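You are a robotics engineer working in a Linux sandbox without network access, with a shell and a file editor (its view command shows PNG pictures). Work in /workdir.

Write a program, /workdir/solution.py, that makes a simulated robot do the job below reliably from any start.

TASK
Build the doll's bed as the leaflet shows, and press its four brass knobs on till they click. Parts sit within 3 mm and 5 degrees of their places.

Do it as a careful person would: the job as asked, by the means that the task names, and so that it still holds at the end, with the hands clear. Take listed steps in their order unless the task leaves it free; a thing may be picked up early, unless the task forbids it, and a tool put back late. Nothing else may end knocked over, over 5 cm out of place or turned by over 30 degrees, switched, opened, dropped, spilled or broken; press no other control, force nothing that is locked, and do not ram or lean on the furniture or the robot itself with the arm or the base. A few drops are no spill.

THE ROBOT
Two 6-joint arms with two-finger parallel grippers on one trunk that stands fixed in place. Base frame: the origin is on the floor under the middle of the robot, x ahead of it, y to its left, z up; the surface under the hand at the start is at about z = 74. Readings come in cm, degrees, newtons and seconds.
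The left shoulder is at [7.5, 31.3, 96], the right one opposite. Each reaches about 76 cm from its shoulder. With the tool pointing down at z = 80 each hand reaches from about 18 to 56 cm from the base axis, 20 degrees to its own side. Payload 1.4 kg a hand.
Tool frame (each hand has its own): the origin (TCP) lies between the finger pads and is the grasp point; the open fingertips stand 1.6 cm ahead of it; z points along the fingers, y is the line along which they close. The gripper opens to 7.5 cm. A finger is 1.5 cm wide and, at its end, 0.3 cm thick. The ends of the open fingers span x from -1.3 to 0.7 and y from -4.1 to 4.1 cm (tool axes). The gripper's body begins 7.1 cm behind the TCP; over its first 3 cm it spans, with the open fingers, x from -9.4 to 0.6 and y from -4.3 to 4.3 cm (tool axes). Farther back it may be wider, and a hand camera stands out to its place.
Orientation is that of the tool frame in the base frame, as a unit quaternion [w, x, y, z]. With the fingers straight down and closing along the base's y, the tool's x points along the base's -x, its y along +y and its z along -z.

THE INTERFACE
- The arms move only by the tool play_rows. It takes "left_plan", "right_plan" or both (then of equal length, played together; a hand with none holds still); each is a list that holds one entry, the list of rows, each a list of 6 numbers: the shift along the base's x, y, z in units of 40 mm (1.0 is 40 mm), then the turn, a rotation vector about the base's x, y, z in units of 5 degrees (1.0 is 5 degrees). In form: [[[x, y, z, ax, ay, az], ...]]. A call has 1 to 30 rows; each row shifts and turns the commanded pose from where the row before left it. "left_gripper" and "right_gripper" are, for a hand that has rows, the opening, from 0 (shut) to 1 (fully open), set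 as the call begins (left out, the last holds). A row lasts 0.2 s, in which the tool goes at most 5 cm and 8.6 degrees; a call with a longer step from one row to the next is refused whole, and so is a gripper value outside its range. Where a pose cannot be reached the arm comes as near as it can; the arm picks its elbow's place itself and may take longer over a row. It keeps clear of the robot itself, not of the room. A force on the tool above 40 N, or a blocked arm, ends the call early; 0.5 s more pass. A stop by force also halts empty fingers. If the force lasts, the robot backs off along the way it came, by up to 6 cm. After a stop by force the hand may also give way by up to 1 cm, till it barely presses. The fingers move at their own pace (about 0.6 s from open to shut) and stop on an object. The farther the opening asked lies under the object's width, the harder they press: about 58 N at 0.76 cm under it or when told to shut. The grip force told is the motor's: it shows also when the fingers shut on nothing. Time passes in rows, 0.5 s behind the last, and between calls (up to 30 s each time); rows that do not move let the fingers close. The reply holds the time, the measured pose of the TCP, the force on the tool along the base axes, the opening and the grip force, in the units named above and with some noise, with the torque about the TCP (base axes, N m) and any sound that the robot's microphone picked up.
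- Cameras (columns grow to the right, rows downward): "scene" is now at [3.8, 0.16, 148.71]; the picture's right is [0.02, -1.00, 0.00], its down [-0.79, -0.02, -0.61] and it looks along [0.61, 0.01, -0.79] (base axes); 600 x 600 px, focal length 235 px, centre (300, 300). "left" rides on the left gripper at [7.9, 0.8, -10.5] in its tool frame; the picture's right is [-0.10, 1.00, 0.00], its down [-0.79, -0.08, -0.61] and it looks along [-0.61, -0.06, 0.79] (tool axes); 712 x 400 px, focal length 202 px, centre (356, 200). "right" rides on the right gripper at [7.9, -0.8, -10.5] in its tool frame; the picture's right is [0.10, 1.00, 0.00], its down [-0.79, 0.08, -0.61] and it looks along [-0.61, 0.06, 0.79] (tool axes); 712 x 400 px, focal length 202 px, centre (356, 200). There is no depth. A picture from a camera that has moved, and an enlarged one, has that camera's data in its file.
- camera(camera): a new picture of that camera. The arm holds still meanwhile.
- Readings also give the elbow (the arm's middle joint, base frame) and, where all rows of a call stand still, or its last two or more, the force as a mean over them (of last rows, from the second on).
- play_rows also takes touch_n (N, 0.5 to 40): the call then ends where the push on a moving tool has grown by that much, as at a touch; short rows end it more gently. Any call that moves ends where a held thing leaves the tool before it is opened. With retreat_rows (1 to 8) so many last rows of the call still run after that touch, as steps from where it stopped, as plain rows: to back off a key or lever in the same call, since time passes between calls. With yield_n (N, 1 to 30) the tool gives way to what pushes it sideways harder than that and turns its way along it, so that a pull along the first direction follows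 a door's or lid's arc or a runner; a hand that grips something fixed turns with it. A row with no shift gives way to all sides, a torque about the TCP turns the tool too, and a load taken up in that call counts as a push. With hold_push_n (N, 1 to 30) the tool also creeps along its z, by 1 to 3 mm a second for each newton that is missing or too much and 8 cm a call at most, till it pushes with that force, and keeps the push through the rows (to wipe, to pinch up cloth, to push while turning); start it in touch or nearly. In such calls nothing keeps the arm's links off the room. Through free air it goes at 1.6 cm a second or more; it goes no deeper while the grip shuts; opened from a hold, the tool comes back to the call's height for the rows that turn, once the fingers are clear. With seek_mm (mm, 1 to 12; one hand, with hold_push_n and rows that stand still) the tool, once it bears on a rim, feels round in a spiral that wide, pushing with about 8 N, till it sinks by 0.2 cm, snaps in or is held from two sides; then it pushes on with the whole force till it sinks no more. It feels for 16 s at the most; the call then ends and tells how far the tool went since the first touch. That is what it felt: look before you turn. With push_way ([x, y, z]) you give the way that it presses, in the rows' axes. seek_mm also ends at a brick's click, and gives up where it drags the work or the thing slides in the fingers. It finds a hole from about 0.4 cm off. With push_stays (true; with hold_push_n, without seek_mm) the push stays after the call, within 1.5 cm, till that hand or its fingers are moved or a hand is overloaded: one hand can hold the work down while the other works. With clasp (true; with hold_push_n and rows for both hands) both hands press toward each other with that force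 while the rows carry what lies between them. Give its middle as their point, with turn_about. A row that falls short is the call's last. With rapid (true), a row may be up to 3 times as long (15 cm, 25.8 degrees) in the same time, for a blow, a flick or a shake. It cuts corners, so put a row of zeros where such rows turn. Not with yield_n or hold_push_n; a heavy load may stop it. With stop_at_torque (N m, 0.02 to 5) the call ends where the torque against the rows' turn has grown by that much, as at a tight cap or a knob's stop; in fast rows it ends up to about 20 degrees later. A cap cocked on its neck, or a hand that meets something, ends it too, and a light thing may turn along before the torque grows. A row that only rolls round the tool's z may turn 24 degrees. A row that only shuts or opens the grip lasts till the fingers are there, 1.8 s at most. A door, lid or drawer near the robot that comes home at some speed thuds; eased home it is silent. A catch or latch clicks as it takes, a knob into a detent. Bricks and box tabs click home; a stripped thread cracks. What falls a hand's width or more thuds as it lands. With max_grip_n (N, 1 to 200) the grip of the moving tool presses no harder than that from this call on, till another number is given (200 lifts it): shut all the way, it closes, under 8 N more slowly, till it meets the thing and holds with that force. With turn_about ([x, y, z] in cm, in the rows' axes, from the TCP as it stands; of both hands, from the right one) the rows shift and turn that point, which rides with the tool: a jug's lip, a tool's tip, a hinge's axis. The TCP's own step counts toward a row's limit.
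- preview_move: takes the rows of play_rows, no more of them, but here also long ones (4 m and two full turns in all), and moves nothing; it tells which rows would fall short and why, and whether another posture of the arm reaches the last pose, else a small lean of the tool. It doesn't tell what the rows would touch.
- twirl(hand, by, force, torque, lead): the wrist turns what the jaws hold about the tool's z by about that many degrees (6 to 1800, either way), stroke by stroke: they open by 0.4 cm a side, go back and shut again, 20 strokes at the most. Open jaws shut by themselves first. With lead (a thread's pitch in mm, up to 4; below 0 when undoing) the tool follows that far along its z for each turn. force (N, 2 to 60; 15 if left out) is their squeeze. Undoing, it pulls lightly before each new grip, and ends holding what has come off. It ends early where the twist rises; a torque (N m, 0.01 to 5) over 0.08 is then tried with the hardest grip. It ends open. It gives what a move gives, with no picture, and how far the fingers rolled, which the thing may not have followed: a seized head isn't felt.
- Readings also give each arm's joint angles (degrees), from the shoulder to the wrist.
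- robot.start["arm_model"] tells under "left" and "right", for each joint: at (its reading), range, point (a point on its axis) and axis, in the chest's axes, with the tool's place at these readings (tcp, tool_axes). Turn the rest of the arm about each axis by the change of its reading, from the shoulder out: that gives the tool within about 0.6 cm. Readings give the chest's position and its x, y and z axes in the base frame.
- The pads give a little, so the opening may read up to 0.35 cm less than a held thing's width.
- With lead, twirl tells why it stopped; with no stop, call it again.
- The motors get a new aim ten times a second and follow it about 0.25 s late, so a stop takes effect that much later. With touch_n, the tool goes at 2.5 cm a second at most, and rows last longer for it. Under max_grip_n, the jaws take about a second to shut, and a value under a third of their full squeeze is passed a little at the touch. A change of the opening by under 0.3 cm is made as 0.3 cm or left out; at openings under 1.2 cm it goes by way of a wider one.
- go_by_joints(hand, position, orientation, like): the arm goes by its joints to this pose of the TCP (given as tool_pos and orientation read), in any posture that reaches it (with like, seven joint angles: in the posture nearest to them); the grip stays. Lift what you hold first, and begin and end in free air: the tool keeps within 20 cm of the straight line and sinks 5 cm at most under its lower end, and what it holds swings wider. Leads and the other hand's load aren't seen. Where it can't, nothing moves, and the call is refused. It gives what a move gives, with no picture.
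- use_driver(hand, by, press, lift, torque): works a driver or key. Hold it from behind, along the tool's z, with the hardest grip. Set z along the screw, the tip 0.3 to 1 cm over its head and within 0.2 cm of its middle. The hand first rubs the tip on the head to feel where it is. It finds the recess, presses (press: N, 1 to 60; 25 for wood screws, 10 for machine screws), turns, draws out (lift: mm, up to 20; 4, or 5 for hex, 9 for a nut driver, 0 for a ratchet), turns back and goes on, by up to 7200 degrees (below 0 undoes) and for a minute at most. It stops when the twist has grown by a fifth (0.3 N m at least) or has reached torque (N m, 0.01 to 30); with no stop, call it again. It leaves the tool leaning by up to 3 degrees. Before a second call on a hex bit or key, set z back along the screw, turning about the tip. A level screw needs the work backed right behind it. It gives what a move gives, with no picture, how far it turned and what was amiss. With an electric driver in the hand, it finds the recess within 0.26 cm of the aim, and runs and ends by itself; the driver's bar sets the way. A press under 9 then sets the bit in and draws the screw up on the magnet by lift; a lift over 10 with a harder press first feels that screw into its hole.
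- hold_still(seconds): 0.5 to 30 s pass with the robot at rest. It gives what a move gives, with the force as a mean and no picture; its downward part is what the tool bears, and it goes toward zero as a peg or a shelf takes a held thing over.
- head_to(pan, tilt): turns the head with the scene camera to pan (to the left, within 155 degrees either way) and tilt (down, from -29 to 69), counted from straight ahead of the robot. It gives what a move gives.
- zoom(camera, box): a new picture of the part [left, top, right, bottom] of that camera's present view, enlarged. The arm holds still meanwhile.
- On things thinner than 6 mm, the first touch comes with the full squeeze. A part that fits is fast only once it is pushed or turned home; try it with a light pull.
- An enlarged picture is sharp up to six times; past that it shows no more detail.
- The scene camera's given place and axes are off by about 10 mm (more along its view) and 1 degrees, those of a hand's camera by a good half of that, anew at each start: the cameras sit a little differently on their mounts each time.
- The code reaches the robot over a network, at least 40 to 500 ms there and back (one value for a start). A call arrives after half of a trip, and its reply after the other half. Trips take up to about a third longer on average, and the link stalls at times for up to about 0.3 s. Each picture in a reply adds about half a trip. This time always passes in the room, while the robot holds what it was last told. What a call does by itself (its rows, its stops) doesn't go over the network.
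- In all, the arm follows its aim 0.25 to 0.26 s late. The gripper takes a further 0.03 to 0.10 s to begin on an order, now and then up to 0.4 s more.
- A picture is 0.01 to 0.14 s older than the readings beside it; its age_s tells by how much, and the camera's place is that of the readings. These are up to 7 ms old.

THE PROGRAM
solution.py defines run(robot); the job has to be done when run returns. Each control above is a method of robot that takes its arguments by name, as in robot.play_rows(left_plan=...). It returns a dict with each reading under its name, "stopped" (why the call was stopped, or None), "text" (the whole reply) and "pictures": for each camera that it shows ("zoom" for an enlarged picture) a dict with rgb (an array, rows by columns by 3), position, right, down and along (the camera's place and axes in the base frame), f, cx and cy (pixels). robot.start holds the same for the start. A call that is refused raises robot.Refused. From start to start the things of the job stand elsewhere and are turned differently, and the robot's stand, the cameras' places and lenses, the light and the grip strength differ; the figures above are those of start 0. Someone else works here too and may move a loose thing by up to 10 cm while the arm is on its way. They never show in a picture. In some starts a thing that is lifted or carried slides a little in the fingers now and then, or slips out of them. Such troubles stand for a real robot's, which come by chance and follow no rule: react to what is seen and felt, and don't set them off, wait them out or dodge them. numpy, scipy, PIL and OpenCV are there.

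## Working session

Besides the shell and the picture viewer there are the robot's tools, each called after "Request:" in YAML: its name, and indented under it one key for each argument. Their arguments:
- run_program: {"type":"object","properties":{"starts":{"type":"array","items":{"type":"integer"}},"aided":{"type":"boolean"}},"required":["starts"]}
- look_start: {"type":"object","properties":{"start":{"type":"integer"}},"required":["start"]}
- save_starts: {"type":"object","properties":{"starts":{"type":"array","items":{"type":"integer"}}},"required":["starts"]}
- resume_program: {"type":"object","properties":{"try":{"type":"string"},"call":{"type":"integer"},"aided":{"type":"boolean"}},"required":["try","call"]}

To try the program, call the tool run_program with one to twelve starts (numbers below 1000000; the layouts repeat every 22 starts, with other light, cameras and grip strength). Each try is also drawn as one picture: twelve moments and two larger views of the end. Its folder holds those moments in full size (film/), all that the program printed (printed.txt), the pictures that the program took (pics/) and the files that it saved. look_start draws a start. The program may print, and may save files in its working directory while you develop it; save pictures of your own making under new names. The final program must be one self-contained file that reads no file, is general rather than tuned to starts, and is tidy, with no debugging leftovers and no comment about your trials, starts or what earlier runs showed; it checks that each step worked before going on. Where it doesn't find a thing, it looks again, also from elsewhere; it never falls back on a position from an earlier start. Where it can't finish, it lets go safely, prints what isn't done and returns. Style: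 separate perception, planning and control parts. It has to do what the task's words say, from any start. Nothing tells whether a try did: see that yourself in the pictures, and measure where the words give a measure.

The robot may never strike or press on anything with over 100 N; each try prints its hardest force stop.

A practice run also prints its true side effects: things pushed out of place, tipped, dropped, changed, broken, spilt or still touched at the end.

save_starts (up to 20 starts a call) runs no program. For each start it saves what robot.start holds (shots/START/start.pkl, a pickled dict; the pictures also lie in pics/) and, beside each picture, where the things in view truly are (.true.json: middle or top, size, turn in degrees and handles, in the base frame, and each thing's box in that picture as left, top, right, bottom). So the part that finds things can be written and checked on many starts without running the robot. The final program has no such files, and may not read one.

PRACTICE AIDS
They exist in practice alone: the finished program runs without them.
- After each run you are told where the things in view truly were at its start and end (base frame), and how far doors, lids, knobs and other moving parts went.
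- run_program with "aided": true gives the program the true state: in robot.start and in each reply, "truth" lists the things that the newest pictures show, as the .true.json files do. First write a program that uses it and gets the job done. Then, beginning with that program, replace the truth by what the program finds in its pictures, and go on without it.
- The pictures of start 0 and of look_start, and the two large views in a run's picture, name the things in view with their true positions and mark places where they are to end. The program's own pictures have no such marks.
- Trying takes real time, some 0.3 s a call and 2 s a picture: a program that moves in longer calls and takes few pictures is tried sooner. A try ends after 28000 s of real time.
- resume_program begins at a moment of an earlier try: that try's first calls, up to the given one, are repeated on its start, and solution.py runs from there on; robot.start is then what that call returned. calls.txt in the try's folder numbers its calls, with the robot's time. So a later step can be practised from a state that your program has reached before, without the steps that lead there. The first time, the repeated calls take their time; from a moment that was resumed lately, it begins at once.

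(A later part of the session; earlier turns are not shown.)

```bash
cd /workdir && cat src/d_find.py src/e_world.py
```

```text
# ======================================================================================
# Perception: finding the board and the loose parts
# ======================================================================================

def camera_pose(picture):
    u, _, vt = np.linalg.svd(np.c_[picture["right"], picture["down"], picture["along"]])
    return Pose(picture["position"], u @ vt)


def ramp(value, low, high):
    return np.clip((value - low) / (high - low), 0, 1)


def green_view(picture, camera):
    """A view that shows only what is green."""
    red, green, blue = np.moveaxis(View(picture, camera).smooth, 2, 0)
    shade = 60 + 120 * ramp(green - red, -0.08, 0.04) * (green > blue - 0.1)
    return View({**picture, "rgb": np.dstack([shade] * 3).astype(np.uint8)}, camera)


def guess_board(green, level):
    """Where a rectangle of the board's size covers the most green."""
    xs, ys = np.arange(10, 105, 0.5), np.arange(-95, 95, 0.5)
    grid = np.stack(np.broadcast_arrays(xs[:, None], ys, level), -1)
    felt = cv2.remap(green.rgb[..., 0], green.project(grid)[0].astype(np.float32), None, cv2.INTER_LINEAR)
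    felt = ramp(felt.astype(np.float32), 60, 180)
    span = np.arange(-52, 52.1, 0.5)
    offsets = np.stack(np.broadcast_arrays(span[:, None], span, 0), -1)
    guesses = []
    for yaw in np.arange(-30, 30.1, 1.5):
        outside = np.max(np.abs(offsets @ rot(EZ, yaw))[..., :2] - BOARD_HALF, -1)
        kernel = (outside < 0) - 2.0 * ((outside > 0) & (outside < 3))
        score = cv2.filter2D(felt, -1, kernel, borderType=cv2.BORDER_CONSTANT)
        i, j = np.unravel_index(score.argmax(), score.shape)
        guesses.append((score[i, j], flat_pose(xs[i], ys[j], level, yaw)))
    return max(guesses, key=first)[1]


def mosaic(pictures, camera):
    """One view made of enlargements of the same camera, the first of them at the back."""
    f = max(picture["f"] for picture in pictures[1:])
    spans = [(np.array([(0, 0), picture["rgb"].shape[1::-1]]) - (picture["cx"], picture["cy"]))
             * f / picture["f"] for picture in pictures]
    low, high = np.min(spans[1:], (0, 1)), np.max(spans[1:], (0, 1))
    size = np.ceil(high - low).astype(int)
    rgb = np.zeros((size[1], size[0], 3), np.uint8)
    for picture, span in zip(pictures, spans):
        scale = f / picture["f"]
        warp = np.c_[scale * np.eye(2), span[0] - low + (scale - 1) / 2]
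        cv2.warpAffine(picture["rgb"], warp, tuple(size), rgb, cv2.INTER_LINEAR, cv2.BORDER_TRANSPARENT)
    return View({"rgb": rgb, "f": f, "cx": -low[0], "cy": -low[1]}, camera)


class Part(Frame):
    """A thing of the job, with the uncertainty of its pose in its parent's axes."""

    def __init__(self, kind, pose):
        super().__init__(pose, None, SOLIDS[kind])
        self.kind, self.family, self.built = kind, family(kind), False
        self.doubt = on_table(0.1, 0.6)

    @property
    def middle(self):
        return self.pose(self.solid.centre)


def floor_at(board, x, y):
    """Height of what lies under places: the felt, or the table beside it."""
    local = board.pose.inv(np.stack(np.broadcast_arrays(x, y, 0.0), -1))
    return board.pose.p[2] - BOARD_THICK * np.any(np.abs(local[..., :2]) > BOARD_HALF, -1)


def looseness(kind, pose, board):
    """How a resting part may differ from a rough guess; on the board's edge it may tilt."""
    solid = SOLIDS[kind]
    corners = pose(box(*np.c_[solid.low, solid.high].ravel()))
    askew = np.ptp(floor_at(board, *corners[:, :2].T)) > 0
    if kind == "knob":
        tilt = 12 if askew or pose.tilt > 120 else 3
        return freedom((0.4, 0.4, 0.3 * askew), (tilt, tilt, 15))
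    turn = np.radians(45 / solid.radius)
    askew = askew and kind in ("slat", "rail")
    along = np.diag([1.1, 0.5, 0.4 * askew, 0.05 * askew, 0.6 * turn * askew, turn])
    return np.kron(np.eye(2), rot(EZ, pose.yaw)) @ along[:, along.any(0)]


class Finder:
    """Finds parts in one view: by colour and contrast first, then by fitting their edges."""

    NEUTRAL = 0.4
    SURE = 0.66

    def __init__(self, view, board, known, felt):
        self.view, self.board, self.known = view, board, list(known)
        self.colour = view.blurred(1.5)
        self.hidden = view.cover(self.known)
        red, green, blue = np.moveaxis(self.colour - felt.astype(np.float32), 2, 0)
        warm, yellow = red - green, green - blue
        self.materials = {"wood": ramp(warm, 0.16, 0.28) * ramp(warm, 0.85, 0.7),
                          "paint": ramp(green, 0.1, 0.35) * ramp(warm, 0.36, 0.27),
                          "heart": cv2.dilate(ramp(warm, 0.6, 0.8), np.ones((7, 7))),
                          "brass": ramp(yellow - 0.6 * warm, 0.08, 0.28) * ramp(warm, 0.1, 0.2)}

    def _at(self, image, points):
        pixels, depth = self.view.project(points)
        u, v = (np.clip(pixels[..., a] + 0.5, 0, self.view.size[a] - 1).astype(int) for a in (0, 1))
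        inside = (depth > 1) & (u > 0) & (v > 0) & (u < self.view.size[0] - 1) & (v < self.view.size[1] - 1)
        return image[v, u], inside & (self.hidden[v, u] == 0)

    def _rest(self, kind, R, x, y):
        in_holder = family(kind) == "panel" and R[2, 2] > 0.7
        return resting(kind, R, x, y, floor_at(self.board, x, y) + HOLDER_FLOOR * in_holder)

    @staticmethod
    def _probes(kind):
        """Points in a part, each with its material, and the line and girth that it has there."""
        if kind == "knob":
            return [(np.zeros(3), "brass", axis, np.full(3, 0.75))
                    for axis in (EX, EY, unit(EX + EY), unit(EX - EY))]
        if family(kind) == "panel":
            shoulder, _, tip = PANELS[kind]
            return [(EZ * (tip + 1.7), "heart", None, None)] + [
                (np.array([x, 0, z]), "paint", None, None)
                for x in (-6.5, 6.5, -3, 3) for z in (shoulder - 0.6, shoulder - 2)]
        probes = []
        for low, high in SOLIDS[kind].bulk:
            half, axis = (high - low) / 2, np.eye(3)[np.argmax(high - low)]
            for share in (0, -0.85, 0.85, -0.45, 0.45) if half.max() > 3 else ():
                probes.append(((low + high) / 2 + share * half * axis, "paint" if kind == "slat" else "wood",
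                               axis, half * (1 - axis)))
        return sorted(probes, key=lambda probe: abs(probe[0][0]))

    def proposals(self, kind, roll, places):
        """Poses of a part that lies in this way over one of the places, the likeliest first."""
        solid, probes = SOLIDS[kind], self._probes(kind)
        period = 360 if family(kind) in ("end", "panel") and roll else 180
        yaws = np.linspace(0, period, 1 if kind == "knob" else int(solid.high[0] * period / 32), endpoint=False)
        R = spin(2, yaws) @ rot(EX, roll)
        lying = self._rest(kind, rot(EX, roll), *self.board.pose.p[:2])
        height = lying(solid.centre)[2] - self.board.pose.p[2]
        middles = np.c_[places, floor_at(self.board, *places.T) + height]
        if roll == 0 or period == 180:
            like, shown = self._at(self.materials[probes[0][1]], middles + R[0] @ (probes[0][0] - solid.centre))
            middles = middles[(like > 0.3) | ~shown & self.view.shows(middles)]
        spot, turn = np.mgrid[:len(middles), :len(yaws)].reshape(2, -1)
        score = np.zeros(len(spot))
        for k, (point, material, axis, girth) in enumerate(probes):
            inner = middles[spot] + (R @ (point - solid.centre))[turn]
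            like, shown = self._at(self.materials[material], inner)
            if axis is not None:
                across = unit(cross((R @ axis)[turn], inner - self.view.camera.pose.p))
                reach = np.abs(np.einsum("na,nab->nb", across, R[turn])) @ girth + 0.7
                colour, stands_out = self._at(self.colour, inner)[0], 0
                for side in (-1, 1):
                    beside, free = self._at(self.colour, inner + side * across * reach[:, None])
                    contrast = ramp(np.linalg.norm(beside - colour, axis=1), 0.08, 0.4)
                    stands_out = stands_out + np.where(free, contrast, 0.7) / 2
                like = like * stands_out ** 2
            score += np.where(shown, like, self.NEUTRAL)
            keep = score > 0.07 + 0.38 * k
            spot, turn, score = spot[keep], turn[keep], score[keep]
        if kind in ("slat", "rail"):
            for beyond in (-1.2, -2.4, 1.2, 2.4):
                ends = middles[spot] + R[turn, :, 0] * (np.sign(beyond) * solid.high[0] + beyond)
                like, shown = self._at(self.materials[probes[0][1]], ends)
                score -= np.where(shown, like, self.NEUTRAL) * 0.25
        while len(score):
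            best = np.argmax(score)
            yield self._rest(kind, R[turn[best]], *middles[spot[best], :2])
            near = np.linalg.norm(middles[spot] - middles[spot[best]], axis=1) < 2.0
            keep = ~(near & (np.abs(wrap(yaws[turn] - yaws[turn[best]], period)) < 15))
            spot, turn, score = spot[keep], turn[keep], score[keep]

    def overlap(self, pose):
        """How well a knob's outline covers the brass about it."""
        pieces = [self.view.project(pose(piece))[0] for piece in SOLIDS["knob"].pieces]
        reach = 2.1 * self.view.f / self.view.project(pose.p)[1]
        corner, scale = self.view.project(pose.p)[0] - reach, 24 / reach
        warp = np.c_[scale * np.eye(2), -scale * corner]
        brass, hidden = (cv2.warpAffine(image, warp, (48, 48)) for image in (self.materials["brass"], self.hidden))
        brass = ndimage.binary_fill_holes(cv2.morphologyEx(brass, cv2.MORPH_CLOSE, np.ones((5, 5))) > 0.4)
        drawn = np.zeros((48, 48), np.uint8)
        for pixels in pieces:
            cv2.fillConvexPoly(drawn, cv2.convexHull(((pixels - corner) * scale * 16).astype(np.int32)), 1, shift=4)
        drawn, seen = drawn > 0, hidden == 0
        return np.sum(drawn & brass & seen) / (np.sum((drawn | brass) & seen) + 10)

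    def weigh(self, kind, pose, search=True):
        """Fits a part from a rough guess; returns its merit and its pose."""
        body = Frame(pose, None, SOLIDS[kind])
        fit = Fit([self.view], [body], {body: looseness(kind, pose, self.board)}, self.known,
                  4 if kind == "knob" else 8)
        if search:
            fit.search(tries=700, most=120)
        fit.refine((5, 3) if search else (6, 3))
        merit = fit.quality() - 0.004 * fit.x @ fit.x
        return (0.35 * merit + 0.65 * self.overlap(body.pose) if kind == "knob" else merit), body.pose

    def identify(self, kind, pose):
        """Tries each way in which the part could lie at about this pose; returns the best."""
        x, y, _ = middle = pose(SOLIDS[kind].centre)
        if kind in ("slat", "rail"):
            guesses = [self._rest(kind, rot(EZ, pose.yaw) @ rot(EX, roll), x, y) for roll in ROLLS[kind]]
            return max((self.weigh(kind, guess) for guess in guesses), key=first)
        if kind != "knob":
            return self.weigh(kind, pose)
        middle = self._brass_middle(middle)
        guesses = []
        for roll, step in zip(ROLLS[kind], (20, 360, 120)):
            for yaw in range(0, 360, step):
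                guess = self._rest(kind, rot(EZ, yaw) @ rot(EX, roll), x, y)
                spot = self.view.on_level(middle, guess(KNOB_BULK)[2])
                guesses.append(guess.shifted(spot - guess(KNOB_BULK)))
        guesses.sort(key=lambda guess: -self.overlap(guess))
        return max((self.weigh(kind, guess, False) for guess in guesses[:8]), key=first)

    def _brass_middle(self, point):
        """The pixel in the middle of the patch of brass near a point."""
        pixel, depth = self.view.project(point)
        disc = np.mgrid[-10:11, -10:11].reshape(2, -1).T / 10
        disc = disc[np.sum(disc ** 2, 1) <= 1] * 2.0 * self.view.f / depth
        for _ in range(3):
            brass = cv2.remap(self.materials["brass"], (pixel + disc)[None].astype(np.float32), None,
                              cv2.INTER_LINEAR)[0]
            pixel = pixel + brass @ disc / (brass.sum() + 1)
        return pixel

    def collides(self, kind, pose):
        """Whether a part at this pose would share its room with a known one."""
        balls = SOLIDS[kind].balls
        return any(np.mean(box_gaps(pose(balls[:, :3]), [other]) < 0.3 * balls[:, 3]) > 0.2
                   for other in self.known if isinstance(other, Part))

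    def find(self, kind, count, places, rolls=None, patience=6):
        """Up to `count` parts of a kind over the places; they join the known bodies."""
        found = []
        for roll in rolls or ROLLS[family(kind)][:1]:
            misses = 0
            for pose in self.proposals(kind, roll, places):
                if len(found) == count or misses > patience:
                    break
                if self.collides(kind, pose):
                    continue
                merit, pose = self.identify(kind, pose) if kind == "knob" else self.weigh(kind, pose)
                if merit > 0.35 and kind in ("slat", "rail"):
                    merit, pose = max((merit, pose), self.identify(kind, pose), key=first)
                if merit > self.SURE and not self.collides(kind, pose):
                    found.append(Part(kind, pose))
                    found[-1].merit = merit
                    self.known.append(found[-1])
                    self.hidden |= self.view.cover(found[-1:])
                else:
                    misses += 1
        return found


def felt_colour(view, board):
    """The felt's log colour in a view, by which the other colours are judged."""
    spots = board.pose(np.mgrid[-16:17:2, -42:43:2, 0:1].reshape(3, -1).T)
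    u, v = view.project(spots[view.shows(spots)])[0].astype(int).T
    colours = view.blurred(1.5)[v, u]
    return np.median(colours[np.argsort(colours[:, 0] - colours[:, 1])[:len(colours) // 2 + 1]], 0)


# ======================================================================================
# Perception: the model of the world, kept up to date by looks
# ======================================================================================

class ArmModel:
    """Where one arm, its fingers and its camera truly stand."""

    def __init__(self, drive, picture):
        self.drive, self.side, self.linkage = drive, drive.side, drive.linkage
        self.calibration = Calibration(self.linkage)
        self.tool = Frame(self.linkage.pose(drive.q))
        self.camera = Frame(self.tool.pose.inv @ camera_pose(picture), self.tool)
        self.fingers = {s: Frame(Pose(), self.tool, solid) for s, solid in FINGER_SOLIDS.items()}
        self.links = {k: Frame(Pose(), None, solid) for k, solid in LINK_SCREENS.items()}
        self.bodies = [*self.fingers.values(), *self.links.values(),
                       *(Frame(Pose(), self.fingers[s], solid) for s, solid in FINGER_FEET.items()),
                       Frame(Pose(), self.tool, PALM), Frame(Pose(), self.tool, CAMERA_MOUNT)]
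        self.update()

    def update(self):
        self.q, self.opening = self.drive.q, self.drive.reading("width")
        places, axes = self.calibration.chain(self.q)
        self.tool.local = Pose(places[-1], axes[-1])
        for k, link in self.links.items():
            link.local = Pose(places[k], axes[k])
        for side, finger in self.fingers.items():
            finger.local = Pose((0, side * self.opening / 2, 0))

    def fit_camera(self, pictures):
        """Finds how the camera sits on the hand from the open fingers in its pictures."""
        views = [View(picture, self.camera) for picture in pictures]
        fit = Fit(views, self.fingers.values(), {self.camera: freedom(0.6, 0.4)}, spacing=5)
        fit.search()
        fit.refine((5, 3, 2))


class World:
    """The board, the parts, the arms and the cameras. Places count from the board as first seen."""

    BOARD_LEVEL = 74.9
    WORK_AREA = box(-25, 23, -56, 62, -1, 5)
    BED_DOUBT = on_table(0.15, 0.5)

    def __init__(self, link, drives):
        self.link = link
        self.start_pictures = link.readings["pictures"]
        self.arms = [ArmModel(drive, self.start_pictures[drive.side]) for drive in drives]
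        self.scene = Frame(camera_pose(self.start_pictures["scene"]))
        cameras = {"scene": self.scene, **{arm.side: arm.camera for arm in self.arms}}
        self.wide = {name: View(self.start_pictures[name], camera) for name, camera in cameras.items()}
        self.board = Frame(Pose(), None, SOLIDS["board"])
        self.bed = Frame(Pose())
        self.parts, self.holder, self.felt = [], None, {}

    def update(self):
        for arm in self.arms:
            arm.update()

    @property
    def things(self):
        return self.parts + [self.holder] * (self.holder is not None)

    @property
    def screens(self):
        return [body for arm in self.arms for body in arm.bodies]

    def loose(self, kind=None):
        return [part for part in self.parts if not part.built and kind in (None, part.kind)]

    def missing(self, kind):
        return COUNTS[kind] - sum(part.kind == kind for part in self.parts)

    def picture(self, name, points=None, most=6.0):
        """A camera's picture, enlarged as far as these points allow."""
        wide = self.wide[name]
        if points is not None and wide.shows(points, -60).any():
            pixels = np.clip(wide.project(points[wide.shows(points, -60)])[0], 0, wide.size)
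            share = max(np.max(np.ptp(pixels, axis=0) / wide.size), 1 / most)
            if share < 0.8:
                half = share * wide.size / 2
                middle = np.clip((pixels.min(0) + pixels.max(0)) / 2, half, wide.size - half)
                return self.link.picture(name, np.r_[middle - half, middle + half])
        return self.link.picture(name)

    def scene_view(self, points):
        return View(self.picture("scene", points), self.scene)

    def hand_view(self, arm, points=None):
        self.update()
        return View(self.picture(arm.side, points, most=3.5), arm.camera)

    def overview(self, wide):
        """The whole work area, put together from enlargements of the scene camera."""
        tiles = [self.picture("scene", self.board.pose(box(-25, 23, y, y + 43, -1, 5)))
                 for y in (-57, -19, 19)]
        return mosaic([wide] + tiles, self.scene)

    def first_survey(self):
        """Finds the board, fits the scene camera to it, and finds the parts."""
        wide = self.link.picture("scene")
        green = green_view(wide, self.scene)
        self.board.local = guess_board(green, self.BOARD_LEVEL)
        free = {self.board: on_table(1.5, 1.5), self.scene: freedom((0, 0, 1.2), 1.0)}
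        fit = Fit([green], [Frame(Pose(), self.board, SOLIDS["felt"])], free)
        fit.search()
        fit.refine((4, 3))
        view = self.overview(wide)
        if Fit([view], [self.board], free).refine((8, 5, 3)).quality() < 0.5:
            return False
        self.find_missing(view)
        for end in self.loose("tall end"):
            end.local = nearest_twin(end.kind, end.pose, self.board.pose)
        free = {thing: thing.doubt for thing in self.things}
        Fit([view], self.things + [self.board], {**free, self.scene: freedom(0.3, 0.2)}, self.screens).refine()
        return True

    def survey(self):
        """Checks all parts in an overview and looks for those that aren't where they were."""
        view = self.overview(self.link.picture("scene"))
        self.fit([view], suspects={self.bed: on_table(0.6, 2)})
        self.find_missing(view, every_way=True)

    def _finder(self, view):
        if view.camera not in self.felt:
            self.felt[view.camera] = felt_colour(view, self.board)
        return Finder(view, self.board, self.things + self.screens, self.felt[view.camera])

    def find_missing(self, view, every_way=False):
        """Looks through one view for the parts whose places aren't known."""
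        self.update()
        finder = self._finder(view)
        if not any(map(self.missing, COUNTS)) and self.holder:
            return
        low, high = self.WORK_AREA[0], self.WORK_AREA[-1]
        places = self.board.pose(np.mgrid[low[0]:high[0]:0.55, low[1]:high[1]:0.55, 0:1].reshape(3, -1).T)
        places = places[view.shows(places, -20)][:, :2]
        for usual in (True, False) if every_way else (True,):
            for kind in filter(self.missing, COUNTS):
                rolls = ROLLS[family(kind)][:1] if usual else ROLLS[family(kind)][1:2]
                if usual or kind != "knob":
                    self.parts += finder.find(kind, self.missing(kind), places, rolls)
        panels = [part.pose for part in self.parts if part.family == "panel" and part.pose.tilt < 20]
        if self.holder is None and len(panels) == 2:
            middle = (panels[0].p + panels[1].p) / 2
            self.holder = Part("holder", flat_pose(*middle[:2], self.board.pose.p[2], panels[0].yaw))
        for part in self.loose():
            if part.parent is None:
                part.doubt = looseness(part.kind, part.pose, self.board) * 0.15

    def fit(self, views, arm=None, suspects=None):
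        """Fits the model to new views. `suspects` are frames that may be off by more than usual.

        The arm's calibration learns from it, and loose parts that aren't there are struck off.
        """
        self.update()
        suspects = suspects or {}
        things = [t for t in self.things if t in suspects or any(
            view.shows(t.pose(t.solid.balls[:, :3])).any() for view in views)]
        free = {thing: thing.doubt for thing in things}
        free.update({self.bed: self.BED_DOUBT, self.scene: freedom(0.06, 0.04), **suspects})
        scene = self.scene.local
        if arm:
            free[arm.tool] = arm.calibration.doubt(arm.q)
        fit = Fit(views, things + [self.board], free, self.things + self.screens)
        if arm:
            fixed = [b for b in fit.bodies if not b.rides_on(arm.tool)]
            fit.search_for(arm.tool, fixed, [view for view in views if view.camera is arm.camera])
        for frame in suspects:
            fit.search_for(frame, [thing for thing in things if thing.rides_on(frame)])
        fit.refine((7, 4, 3))
        self.scene.local = scene
        if fit.quality() < 0.35:
            fit.undo()
        elif arm:
            slot = fit.slots[arm.tool]
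            arm.calibration.learn(arm.q, arm.tool.pose, fit.covariance[slot, slot])
        self.update()
        if fit.quality() >= 0.35:
            self.parts = [part for part in self.parts if part.parent is not None
                          or fit.seen(part) < 20 or fit.quality(part) > 0.33]
        return fit

    def look(self, arm, suspects=None, near=None, afar=None):
        """Fits the model to a hand's picture, and to enlargements about points from the hand and the head."""
        views = [self.hand_view(arm)]
        if near is not None:
            close = self.hand_view(arm, near)
            views += [close] * (close.f > 1.2 * views[0].f) + [self.scene_view(near if afar is None else afar)]
        return self.fit(views, arm, suspects)

    def inspect(self, part, arm):
        """Looks from a hand how a loose part lies; returns whether it is still there."""
        about = part.pose(box(*np.c_[part.solid.low - 2.5, part.solid.high + 2.5].ravel()))
        views = [self.hand_view(arm)]
        self.parts.remove(part)
        self.fit(views, arm)
        views += [self.hand_view(arm, about)] if part.kind == "knob" else []
        finder = self._finder(views[-1])
        merit, pose = max(finder.weigh(part.kind, part.pose), finder.identify(part.kind, part.pose), key=first)
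        if merit < 0.5:
            self.find_missing(views[0])
            return False
        part.local, leeway = pose, looseness(part.kind, pose, self.board)
        views += [self.scene_view(about)] if leeway[2].any() else []
        Fit(views, [part], {part: leeway}, self.things + self.screens, 5).refine((7, 4, 3))
        part.doubt = leeway * 0.15
        self.parts.append(part)
        return True

    def confirm(self, part, slot, arm):
        """Looks whether a part that was let go sits in its slot; if so, it joins the bed."""
        about = part.pose(box(*np.c_[part.solid.low - 2, part.solid.high + 2].ravel()))
        tilt = 6 if part.kind == "knob" else np.degrees(0.7 / part.solid.radius)
        part.place(part.pose, self.bed)
        leeway = on_table(0.3, 2) if part.family == "end" else freedom((0.15, 0.15, 0.5), (tilt, tilt, tilt / 3))
        fit = self.look(arm, {part: leeway, self.bed: on_table(0.2, 0.6)}, about)
        seat = nearest_twin(part.kind, slot.pose, part.pose)
        corners = box(*np.c_[part.solid.low, part.solid.high].ravel())
        off = np.abs((part.pose(corners) - seat(corners)) @ seat.R).max(0)
        if fit.quality(part) < 0.4 or np.any(off > SEATED[part.kind]):
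            part.place(part.pose)
            if fit.quality(part) < 0.4:
                self.parts.remove(part)
            return False
        part.place(flat_pose(*part.pose.p[:2], seat.p[2], part.pose.yaw) if part.kind != "knob" else seat, self.bed)
        if part.family == "end":
            part.place(nearest_twin(part.kind, part.pose, slot.pose), self.bed)
        elif part.kind == "rail":
            part.place(nearest_twin(part.kind, part.pose, slot.pose), self.bed)
        part.built, part.doubt, slot.part = True, on_table(0.05, 0.25), part
        if part.kind == "knob":
            part.doubt = freedom((0.04, 0.04, 0.2), 0)
        return True
```

```bash
cd /workdir && cat src/f_grasps.py src/g_plan.py
```

```text
# ======================================================================================
# Planning: grasps, and the places of the parts in the bed
# ======================================================================================

class Grasp:
    """The tool's pose in a part's frame, and the part's width between the fingers.

    In a rough grasp the tool comes to another pose, `approach`, and the part turns as it is gripped.
    """

    def __init__(self, local, width, cost, approach=None, span=None):
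        self.local, self.width, self.cost, self.rough = local, width, cost, approach is not None
        self.approach, self.span = approach or local, span or width


def leaning(lean, yaw=0):
    """Tool axes that point down; a lean above zero lowers the camera's side."""
    return rot(EZ, yaw) @ rot(EY, 180 - lean)


def pinch(point, R, pad=(-0.3, 0, 0.5)):
    """The tool pose that brings a spot between the pads to a point."""
    return Pose(point - R @ pad, R)


def bar_grasps(section, alongs, leans, foot, reach, yaws=(0,)):
    """Grasps from above on a bar along x; the fingers end `foot` over its underside."""
    y0, y1, z0 = section
    for along, lean, yaw in itertools.product(alongs, leans, yaws):
        tool = pinch(np.array([along, (y0 + y1) / 2, 0]), leaning(lean, yaw), (-0.2, 0, 0.9))
        z, front, back = FINGER_CUTS[:3, :3].T
        lowest = tool(np.c_[np.r_[front, back], np.zeros(6), np.r_[z, z]])[:, 2].min()
        yield Grasp(tool.shifted(EZ * (z0 + foot - lowest)), y1 - y0, (lean / 45) ** 2 + (along / reach) ** 2)


def nearest_roll(kind, pose):
    return max(ROLLS[family(kind)], key=lambda roll: pose.R[2] @ rot(EX, roll)[2])


def grasps_of(kind, roll=0):
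    """The grasps on a part; for slats and rails, those from the side that lies on top."""
    solid, leans = SOLIDS[kind], (-30, -15, 0, 15, 30, 42)
    if kind in ("slat", "rail"):
        lying = Pose(R=rot(EX, roll))
        corners = lying(solid.corners)
        section = corners[:, 1].min(), corners[:, 1].max(), corners[:, 2].min()
        alongs = (0, -2, 2, -3.6, 3.6) if kind == "slat" else (0, -2.4, 2.4, -5, 5, -7.2, 7.2)
        foot = 0.8 if np.ptp(corners[:, 2]) > 2.5 else 0.35
        upright = bar_grasps(section, alongs, leans, foot, solid.high[0] / 2, (0, 180) if roll % 180 else (0,))
        return [Grasp(lying.inv @ grasp.local, grasp.width, grasp.cost) for grasp in upright]
    if kind == "knob":
        return [Grasp(pinch(np.zeros(3), leaning(lean), (-0.1, 0, 1.0)), 2.2, 0.3 * (lean / 90) ** 2)
                for lean in range(-180, 180, 15)]
    if family(kind) == "panel":
        shoulder, top, _ = PANELS[kind]
        return [Grasp(pinch(np.array([x, 0, shoulder + (top - shoulder) * np.sqrt(1 - (x / 6.6) ** 2) - 1.0]),
                            leaning(lean)), 0.6, (lean / 60) ** 2 + (x / 6) ** 2)
                for x in (0, -2, 2, -4, 4) for lean in (-45, -30, -15, 0, 15, 30, 42, 52, 62, 72, 82)]
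    post = np.array([-8.5, 0, POST_TOP[kind.split()[0]] - 1.4])
    return [*bar_grasps((-0.6, 0.6, BAR_BOTTOM), (0, 2.5), leans, 1.4, 6),
            *(Grasp(pinch(post, leaning(lean, yaw)), 2.2, 1 + (lean / 45) ** 2)
              for yaw in (0, 90, 180, 270) for lean in (-60, -45, -30, -15, 0, 15, 30, 45, 60))]


def rough_grasps(kind, roll):
    """Grasps askew, for parts that lie too far off or too close to something for a square one."""
    grasps = []
    if kind == "knob":
        for twist, lean in itertools.product((30, 60, 90, 120, 150, 210, 240, 270, 300, 330), (-15, 0, 15, 30)):
            tool = pinch(KNOB_BULK / 2, leaning(90) @ rot(EZ, twist) @ rot(EY, -lean), (-0.1, 0, 1.05))
            grasps.append(Grasp(tool, 2.8, 3 + (lean / 45) ** 2, tool, 3.2))
    elif kind in ("slat", "rail"):
        up = rot(EX, roll)[2]
        for grasp, (twist, slant) in itertools.product(grasps_of(kind, roll), (
                (0, 10), (0, -10), (0, 20), (0, -20), (20, 0), (-20, 0), (35, 0), (-35, 0), (35, 10), (-35, 10),
                (35, -10), (-35, -10))):
            tool = grasp.local.turned(rot(up, twist) @ rot(EX, slant), grasp.local((-0.2, 0, 0.9)))
            span = grasp.width + abs(twist) / 14
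            grasps.append(Grasp(grasp.local, grasp.width, grasp.cost + 1 + abs(twist) / 12 + abs(slant) / 6,
                                tool.shifted(up * abs(slant) * span * 0.006), span))
    return grasps


def pressing_grasps():
    """Deep grasps on an upright knob; at a slight lean the push goes through the wrist."""
    return [Grasp(pinch(np.zeros(3), leaning(lean), (-0.3, 0, 0.5)), 2.2, ((lean - 10) / 12) ** 2)
            for lean in (0, 5, 10, 15, 20, 27, 35)]


def symmetries(kind):
    """Turns under which a part looks the same, each with a cost; the tall end best keeps its facing."""
    return [(Pose(R=rot(EZ, yaw)), 4.0 * (kind == "tall end" and yaw > 0))
            for yaw in range(0, 360, 15 if kind == "knob" else 180)]


def nearest_twin(kind, pose, to):
    """The pose among a part's symmetric ones that is turned least from another."""
    if kind == "knob":
        swing = cross(to.R[:, 2], pose.R[:, 2])
        angle = np.degrees(np.arctan2(norm(swing), to.R[:, 2] @ pose.R[:, 2]))
        return Pose(pose.p, rot(unit(swing), angle) @ to.R)
    return min((pose @ turn for turn, _ in symmetries(kind)), key=lambda twin: twin.gap_to(to)[1])


def spanning(a, b):
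    """The level pose midway between two points, with x from the first to the second."""
    return flat_pose(*(a + b) / 2, np.degrees(np.arctan2(b[1] - a[1], b[0] - a[0])))


class Slot:
    """One place in the bed; its pose follows from the parts that carry it."""

    def __init__(self, name, kind, supports, rule):
        self.name, self.kind, self.supports, self.rule = name, kind, supports, rule
        self.part = None

    @property
    def pose(self):
        return self.rule(*(s.pose if s.part is None else s.part.pose for s in self.supports))


def bed_slots(site):
    """The slots in the leaflet's order, for a bed about a site whose y points to the tall end."""
    def on(pose, *point):
        return pose @ Pose(point)

    tall = Slot("tall end", "tall end", [], lambda: on(site, 0, END_SPACING / 2, 0))
    short = Slot("short end", "short end", [tall], lambda end: on(end, 0, -END_SPACING, 0))
    ends = {"tall": tall, "short": short}
    rails = [Slot(f"{side} rail", "rail", [short, tall],
                  lambda a, b, x=x: spanning(a((x, 0, RAIL_Z)), b((x, 0, RAIL_Z))))
             for side, x in (("far", RAIL_X), ("near", -RAIL_X))]
    slats = [Slot(f"slat {k + 3}", "slat", rails[::-1],
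                  lambda a, b, x=k * SLAT_PITCH: spanning(a((x, 0, SLAT_Z - RAIL_Z)), b((x, 0, SLAT_Z - RAIL_Z))))
             for k in (2, -2, 1, -1, 0)]
    panels = [Slot(f"{name} panel", f"{name} panel", [end], lambda end: on(end, 0, 0, PANEL_Z))
              for name, end in ends.items()]
    knobs = [Slot(f"{side} knob of the {name} end", "knob", [end],
                  lambda end, x=x, z=POST_TOP[name] + KNOB_MIDDLE: on(end, x, 0, z))
             for side, x in (("far", PEG_X), ("near", -PEG_X)) for name, end in ends.items()]
    return [tall, short] + rails + slats + panels + knobs


# Height over its seat at which a part enters its joint, and over which it comes clear of the bed.
ENTRY = {"tall end": 0.0, "short end": 0.0, "rail": 1.5, "slat": 1.2, "knob": PEG_HEIGHT,
         "tall panel": POST_TOP["tall"] - PANEL_Z, "short panel": POST_TOP["short"] - PANEL_Z}
HOVER = {kind: height + (3.2 if kind == "rail" else 2.2) for kind, height in ENTRY.items()}

# How far the corners of a part that counts as seated may be off, along its axes.
SEATED = {"tall end": (1.0, 1.0, 0.3), "short end": (0.28, 0.13, 0.3), "rail": (0.3, 0.35, 0.4),
          "slat": (0.3, 0.3, 0.4), "knob": (0.45, 0.45, 0.75), **dict.fromkeys(PANELS, (0.4, 0.45, 0.4))}


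# ======================================================================================
# Planning: reach, clearance, routes and the order of moves
# ======================================================================================

class Carry:
    """One pick and put: the tool's pose at the pick, and the part's pose when let go."""

    def __init__(self, part, arm, grasp, pick, release, cost):
        self.part, self.arm, self.grasp, self.pick, self.release = part, arm, grasp, pick, release
        self.cost, self.settled = cost, None


def cheapest(carries):
    return min((carry for carry in carries if carry), key=lambda carry: carry.cost, default=None)


def gap_between(part, bodies):
    balls = part.solid.balls
    return (box_gaps(part.pose(balls[:, :3]), bodies) - balls[:, 3]).min()


def stacked(poses):
    return np.array([pose.p for pose in poses]), np.array([pose.R for pose in poses])


def chained(a, b):
    """Each pose of one stack chained with each of another."""
    return (a[0][..., None, :] + np.einsum("...ij,nj->...ni", a[1], b[0]), a[1][..., None, :, :] @ b[1])


class Planner:
    LIFT, PRESS_LIFT = 5.0, 2.8
    PLAY = 0.55
    JOINT_MARGIN = np.array([4, 4, 15, 4, 4, 4])
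    TRANSIT_GAP = 2.2

    def __init__(self, world):
        self.world = world
        behind = BOARD_HALF[0] + 2
        keep_out = screen((behind, 70, -25, 25, -1, 8), (behind + 2, 70, -25, 25, -1, 27),
                          (behind + 2, 70, -80, 80, -1, 4), (-60, 70, -100, -70, -1, 100))
        self.fixtures = [Frame(Pose(), world.board, keep_out),
                         Frame(Pose(), None, screen(*(np.transpose(b).ravel() for b in TRUNK_BOXES)))]
        self.slots = []

    def obstacles(self, *without):
        return [thing for thing in self.world.things if thing not in without] + self.fixtures

    def ghosts(self, slots):
        """The parts that the bed still lacks, as bodies in their places."""
        return [Frame(slot.pose, None, SOLIDS[slot.kind]) for slot in slots if slot.part is None]

    def _gaps(self, centres, radii, obstacles, floor):
        """Least distance of each set of balls from the obstacles and from what they stand on."""
        flat = centres.reshape(-1, 3)
        low, high = flat.min(0), flat.max(0)
        near = [body for body in obstacles if norm(np.clip(middle := body.pose(body.solid.centre), low, high) - middle)
                < body.solid.radius + 10]
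        gaps = box_gaps(centres, near)
        if floor:
            table = centres[..., 2] - self.world.board.pose.p[2] + BOARD_THICK
            gaps = np.minimum(gaps, np.minimum(table, box_gaps(centres, [self.world.board])) + 0.15)
        return (gaps - radii).min(-1)

    def clearance(self, arm, q, opening, obstacles, load=None, floor=True):
        """Least gap of the arm at these readings; its bulkier parts count as larger than they are."""
        places, axes = arm.calibration.chain(q)
        hand = gripper_balls(opening)
        hand[:, 3] += 0.5 * (hand[:, 2] < -4.5)
        if load is not None:
            hand = np.vstack([hand, np.c_[load.local(load.solid.balls[:, :3]), load.solid.balls[:, 3]]])
        sets = [(places[-1], axes[-1], hand)] + [(places[k], axes[k], balls + (0, 0, 0, 1))
                                                 for k, balls in LINK_BALLS.items()]
        centres = np.concatenate([p[..., None, :] + balls[:, :3] @ np.swapaxes(R, -1, -2) for p, R, balls in sets], -2)
        return self._gaps(centres, np.concatenate([balls[:, 3] for *_, balls in sets]), obstacles, floor)

    def _strain(self, arm, q):
        room = np.minimum(q - arm.linkage.low, arm.linkage.high - q) - self.JOINT_MARGIN
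        room = np.nan_to_num(room, nan=-1).min(-1)
        return np.where(room > 0, ramp(room, 14, 0), np.inf)

    def rate(self, arm, p, R, opening, rise, obstacles=None):
        """Cost of coming down by `rise` to each tool pose; without obstacles, a quick estimate."""
        cost = np.full(p.shape[:-1], np.inf)
        corners = box(-0.5, 0.6, -opening / 2, opening / 2, TIP_Z, TIP_Z)[::2]
        corners = np.vstack([corners, box(-9.8, 0.6, -4.9, 4.9, -5.4, -5.4)[::2], (12, 0, -10.5)])
        lowest = p[..., 2] + (R[..., 2, :] @ corners.T).min(-1)
        pick = (lowest > floor_at(self.world.board, p[..., 0], p[..., 1]) - 0.9 * (obstacles is not None)) & (R[..., 2, 2] < 0.3)
        p, R = p[pick], R[pick]
        qs = [arm.calibration.solve(p + EZ * rise * share, R) for share in (0, 1)]
        own = np.maximum(*(self._strain(arm, q) for q in qs))
        own += ramp(np.linalg.norm(p - arm.linkage.base, axis=1), 40, 70)
        within = np.isfinite(own)
        if obstacles is not None and within.any():
            low, high = (q[within] for q in qs)
            gap = self.clearance(arm, np.array([low, (2 * low + high) / 3, high]), opening, obstacles).min(0)
            own[within] += np.where(gap > 0.2, 2 * ramp(gap, 0.55, 0.2), np.inf)
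        cost[pick] = own
        return cost

    def options(self, arm, kind, grasps, poses, rise, obstacles=None, picking=False):
        """For each pose of a part and each grasp: the least cost, and the symmetry that gives it."""
        turns, extra = zip(*symmetries(kind))
        p, R = chained(chained(stacked(poses), stacked(turns)),
                       stacked([grasp.approach if picking else grasp.local for grasp in grasps]))
        widths = np.array([grasp.span if picking else grasp.width for grasp in grasps])
        cost = np.zeros(p.shape[:-1])
        for width in set(widths):
            same = widths == width
            cost[..., same] = self.rate(arm, p[:, :, same], R[:, :, same], width + 2 * self.PLAY, rise, obstacles)
        cost += np.array(extra)[:, None]
        return cost.min(1), cost.argmin(1)

    def picks(self, part, arm, grasps, obstacles, rise=LIFT):
        """The grasps that can take a part as it lies, each with its cost and tool pose, best first."""
        if not grasps:
            return []
        cost, turn = self.options(arm, part.kind, grasps, [part.pose], rise, obstacles, picking=True)
        turns = symmetries(part.kind)
        return sorted(((c + grasp.cost, grasp, part.pose @ turns[k][0] @ grasp.approach)
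                       for c, k, grasp in zip(cost[0], turn[0], grasps) if np.isfinite(c)), key=first)

    def _carry(self, part, arm, picks, pose, rise, obstacles):
        if not picks:
            return None
        put, turn = self.options(arm, part.kind, [grasp for _, grasp, _ in picks], [pose], rise, obstacles)
        k = np.argmin(total := put[0] + [cost for cost, _, _ in picks])
        release = pose @ symmetries(part.kind)[turn[0, k]][0]
        return Carry(part, arm, *picks[k][1:], release, total[k]) if np.isfinite(total[k]) else None

    @staticmethod
    def _grasps(part, rough):
        return (rough_grasps if rough else grasps_of)(part.kind, nearest_roll(part.kind, part.pose))

    def direct(self, part, slot, rough=False, ghosts=(), exact=True):
        """The cheapest way of taking a part to its slot in one grip, or None."""
        if rough and part.kind == "knob":
            return None
        grasps = self._grasps(part, rough)
        at_pick, at_put = (self.obstacles(*w) + list(ghosts) if exact else None for w in ((), (part,)))
        return cheapest(self._carry(part, arm, self.picks(part, arm, grasps, at_pick), slot.pose,
                                    HOVER[part.kind], at_put) for arm in self.world.arms)

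    def press(self, knob, ghosts=()):
        """The best grasp from above on a knob that stands on its peg, or None."""
        found = [Carry(knob, arm, grasp, tool, knob.pose, cost) for arm in self.world.arms for cost, grasp, tool
                 in self.picks(knob, arm, pressing_grasps(), self.obstacles() + list(ghosts), self.PRESS_LIFT)[:1]]
        return cheapest(found)

    def room_before(self, kind):
        """What the bed takes up on the felt by the time that parts of a kind have their turn."""
        if family(kind) in ("end", "rail"):
            return self.ghosts(self.slots[:{"tall end": 0, "short end": 1, "rail": 2}[kind]])
        middle = self.slots[0].pose.toward(self.slots[1].pose, 0.5)
        return [Frame(middle, None, screen((-9.6, 9.6, -16.1, 16.1, 0, 7.5)))] + self.ghosts(self.slots[:2])

    def _spots(self, part, obstacles, count=300):
        """Free places on the felt, each as the pose of letting go, the pose after, and a cost."""
        random, board, solid = np.random.default_rng(0), self.world.board.pose, part.solid
        roll = nearest_roll(part.kind, part.pose)
        if part.kind == "knob":
            rolls, count = [(90, 90)], count // 2
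        elif part.family == "end" or roll == 0:
            rolls = [(0, 0)]
        else:
            rolls = [(roll - 58 * np.sign(roll), roll - 90 * np.sign(roll)), (roll, roll)]
        tries = count * (60 if part.kind == "rail" else 15)
        middles = board(np.c_[random.uniform(2 - BOARD_HALF, BOARD_HALF - (7, 2), (tries, 2)), np.zeros(tries)])
        yaws = random.uniform(0, 360, tries)
        lying = resting(part.kind, rot(EX, rolls[0][1]), 0, 0, 0)
        spread = lying(solid.balls[:, :3]) @ np.swapaxes(spin(2, yaws), 1, 2)
        borne = middles[:, None] + spread * (0.7 if part.kind in ("slat", "rail") else 1)
        inside = np.all(np.abs(board.inv(borne)[..., :2]) < BOARD_HALF - 2, (1, 2))
        gaps = np.zeros(tries)
        gaps[inside] = (box_gaps((middles[:, None] + spread)[inside], obstacles) - solid.balls[:, 3]).min(1)
        spots = []
        for k in np.flatnonzero(gaps > (3.5 if len(rolls) > 1 else 1.8))[:count]:
            poses = [resting(part.kind, rot(EZ, yaws[k]) @ rot(EX, angle), *middles[k])
                     for angle in rolls[k % len(rolls)]]
            spots.append((*poses, 1.5 * ramp(gaps[k], 6, 1.8)))
        return spots

    def park(self, part, slot, rough=False, for_long=False):
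        """A carry to a free place from which the part goes best to its slot, or None."""
        arms, kind = self.world.arms, part.kind
        picks = [self.picks(part, arm, self._grasps(part, rough), self.obstacles()) for arm in arms]
        bed = self.room_before(kind) if for_long else []
        spots = self._spots(part, self.obstacles(part) + bed) if any(picks) and part.family != "panel" else []
        if not spots:
            return None
        release, settled, crowding = zip(*spots)
        earlier = self.ghosts(self.slots[:self.slots.index(slot)])
        fixed = [thing for thing in self.obstacles() if getattr(thing, "built", True)] + earlier
        seated = Part(kind, slot.pose)
        puts = [self.picks(seated, arm, grasps_of(kind), fixed, HOVER[kind]) for arm in arms]

        def legs(ends, poses):
            cost = np.full((len(arms), len(poses)), np.inf)
            for k, (arm, own) in enumerate(zip(arms, ends)):
                if own:
                    before, grasps, _ = zip(*own[:14])
                    cost[k] = (self.options(arm, kind, grasps, poses, self.LIFT)[0] + before).min(1)
            return cost

        there, onward = legs(picks, release), legs(puts, settled)
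        handy = self.world.board.pose.p[0] - 10, 0
        detour = np.array([12 + norm(pose.p[:2] - handy) / 5 + abs(nearest_roll(kind, pose)) / 15 * (kind != "knob")
                           for pose in settled])
        estimate, best = there.min(0) + np.minimum(onward.min(0), detour) + crowding, None
        for k in np.argsort(estimate)[:40]:
            if estimate[k] >= (best.cost - 0.7 if best else np.inf):
                break
            a, b = there[:, k].argmin(), onward[:, k].argmin()
            carry = self._carry(part, arms[a], picks[a][:30], release[k], self.LIFT, self.obstacles(part))
            if carry:
                after = Part(kind, settled[k])
                again = self.picks(after, arms[b], [grasp for _, grasp, _ in puts[b]],
                                   self.obstacles(part) + earlier + [after])
                ahead = {grasp: cost - grasp.cost for cost, grasp, _ in puts[b]}
                carry.settled = settled[k]
                carry.cost += min([detour[k]] + [cost + ahead[grasp] for cost, grasp, _ in again]) + crowding[k]
                best = cheapest((best, carry))
        return best

    def put_aside(self, part, arm):
        """A carry that takes a held part to a free place on the felt."""
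        grasp, obstacles = Grasp(part.local.inv, arm.opening, 0), self.obstacles(part)
        spots = self._spots(part, obstacles + self.room_before(part.kind))
        cost, turn = self.options(arm, part.kind, [grasp], [spot[0] for spot in spots], self.LIFT, obstacles)
        k = np.argmin(cost[:, 0] + [spot[2] for spot in spots])
        carry = Carry(part, arm, grasp, None, spots[k][0] @ symmetries(part.kind)[turn[k, 0]][0], cost[k, 0])
        carry.settled = spots[k][1]
        return carry

    def next_carry(self, parts, slot, for_long=False):
        """The best next move toward filling a slot with one of these parts, or None."""
        best = None
        for parking, rough, extra in ((False, False, 0), (True, False, 2), (False, True, 2), (True, True, 5)):
            if best and best.cost < extra + 3 or for_long and not parking:
                continue
            carry = cheapest(self.park(part, slot, rough, for_long) if parking else self.direct(part, slot, rough)
                             for part in parts)
            if carry:
                carry.cost += 2 * parking
            best = cheapest((best, carry))
        return best

    def in_the_way(self, part):
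        """Whether a loose part lies in the bed's room, or so near that it couldn't be taken later."""
        room = self.room_before(part.kind)
        gap = gap_between(part, room)
        if part.family in ("panel", "holder") or gap > 12:
            return False
        if gap < (4 if part.family == "end" else 1.2):
            return True
        later = [slot for slot in self.slots if slot.kind == part.kind][0]
        before, grasps = self.ghosts(self.slots[:self.slots.index(later)]), self._grasps(part, False)
        now, then = (min([9] + [pick[0] for arm in self.world.arms
                                for pick in self.picks(part, arm, grasps, self.fixtures + bed)[:1]])
                     for bed in ([], before))
        return then > now + 3 or then == 9

    def choose_site(self):
        """Lays the bed along the board's near edge, where it takes the fewest moves to build."""
        board, ranked = self.world.board.pose, []
        for y in np.arange(-26, 26.1, 1.5):
            self.slots = bed_slots(board @ Pose((10.4 - BOARD_HALF[0], y, 0)))
            if max(abs(slot.pose.p[1]) for slot in self.slots[:2]) < 40:
                ranked.append((self._site_cost(), self.slots))
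        ranked.sort(key=first)
        best = (np.inf, ranked[0][1])
        for cost, self.slots in ranked:
            if cost < best[0]:
                best = min(best, (cost + self._reach_cost(), self.slots), key=first)
        self.slots = best[1]

    def _site_cost(self):
        cost = 0.0
        for thing in self.world.things:
            weight = {"rail": 8, "end": 0, "panel": 100, "holder": 100}.get(thing.family, 4)
            if weight:
                gap = gap_between(thing, self.room_before(thing.kind))
                cost += weight * ramp(gap, 3.0 if weight == 100 else 6.0, 1.2)
            slots = [slot for slot in self.slots if slot.kind == thing.kind]
            if slots and thing.family not in ("knob", "panel"):
                carry = self.direct(thing, slots[-1], exact=False)
                cost += min(carry.cost if carry else np.inf, 6)
        return cost

    def _reach_cost(self):
        """The cost of the steps that leave no choice: the far rail, the panels and the far knobs."""
        ends, rail = self.ghosts(self.slots[:2]), Part("rail", self.slots[2].pose)
        costs = [min([60] + [pick[0] for arm in self.world.arms for pick in
                             self.picks(rail, arm, grasps_of("rail"), ends + self.fixtures, HOVER["rail"])[:1]])]
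        things, self.world.parts = self.world.parts, self.world.loose("tall panel") + self.world.loose("short panel")
        for slot in self.slots[9:11]:
            for panel in self.world.loose(slot.kind):
                carry = self.direct(panel, slot, ghosts=ends)
                costs.append(carry.cost if carry else 15 if slot.kind == "tall panel" else 60)
                self.world.parts = [part for part in self.world.parts if part is not panel]
        for slot in self.slots[11:13]:
            carry = self.press(Part("knob", slot.pose), ends)
            costs.append(1.5 * carry.cost if carry else 60)
        self.world.parts = things
        return sum(costs)

    def vantage(self, arm, pose, opening, load=None):
        """Joint angles at or near a tool pose, with room for the errors that only a look takes away."""
        offsets = np.mgrid[-3:3.1:1.5, -3:3.1:1.5, 0:4.1:2].reshape(3, -1).T
        offsets = offsets[np.argsort(np.linalg.norm(offsets, axis=1))]
        q = arm.calibration.solve(pose.p + offsets * np.array([1, 0.5])[:, None, None], pose.R + 0 * offsets[..., None])
        within = np.all(arm.linkage.room(q) > 2, 0)
        if not within.any():
            return q[0, 0]
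        gaps, midway = self.clearance(arm, q[:, within], opening, self.obstacles(load), load)
        merit = np.minimum(gaps, self.TRANSIT_GAP + 0.3) - 0.15 * np.linalg.norm(offsets[within], axis=1)
        return q[0, within][np.argmax(merit - 5 * (midway < min(gaps[0], 1.0) - 0.1))]

    def route(self, arm, goal, opening, load=None):
        """Joint waypoints from where the arm is to a goal, clear of everything; or None."""
        others = [body for other in self.world.arms if other is not arm for body in other.bodies]
        obstacles, start = self.obstacles(load) + others, arm.q
        ends = self.clearance(arm, np.array([start, goal]), opening, obstacles, load)
        tools = [arm.calibration.pose(q) for q in (start, goal)]

        def raised(q, tool):
            upward = [arm.calibration.solve(tool.p + EZ * rise, tool.R) for rise in (4, 9, 15, 22)]
            upward = [[node] for node in upward if arm.linkage.room(node) > 3]
            tipped = [nodes + [(nodes or [q])[0] - (0, angle, 0, 0, 0, 0)]
                      for nodes in [[]] + upward[:2] for angle in (12, 24, 36)]
            return [[q] + nodes for nodes in [[]] + upward + tipped]

        def shortfall(a, b):
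            key = a.tobytes() + b.tobytes()
            if key not in checked:
                qs = np.linspace(a, b, int(np.abs(b - a).max() / 2) + 2)
                places = arm.calibration.chain(qs)[0][-1]
                needed = np.min([gap - 0.15 + 0.25 * np.maximum(np.linalg.norm(places - tool.p, axis=1) - 4, 0)
                                 for gap, tool in zip(ends, tools)], 0)
                checked[key] = np.max(np.minimum(needed, self.TRANSIT_GAP)
                                      - self.clearance(arm, qs, opening, obstacles, load))
            return checked[key]

        checked, paths = {}, []
        for a, b in itertools.product(raised(start, tools[0]), raised(goal, tools[1])):
            paths += [a + b[::-1], a + [rest_joints(arm)] + b[::-1]]
        paths.sort(key=lambda path: np.sum(np.linalg.norm(np.diff(path, axis=0) * (1, 1, 1, .6, .5, .3), axis=1) + 5))
        for allowed in (0.0, 0.7):
            for path in paths:
                legs = sorted(zip(path, path[1:]), key=lambda leg: np.abs(leg[1] - leg[0]).max())
                if all(shortfall(a, b) <= allowed for a, b in legs):
                    return path[1:]
        return None


def rest_joints(arm):
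    """Drawn back and up, so that the scene camera sees the whole board."""
    return np.array([5 * np.sign(arm.linkage.base[1]), -35, 85, 75, 0, 0.0])
```

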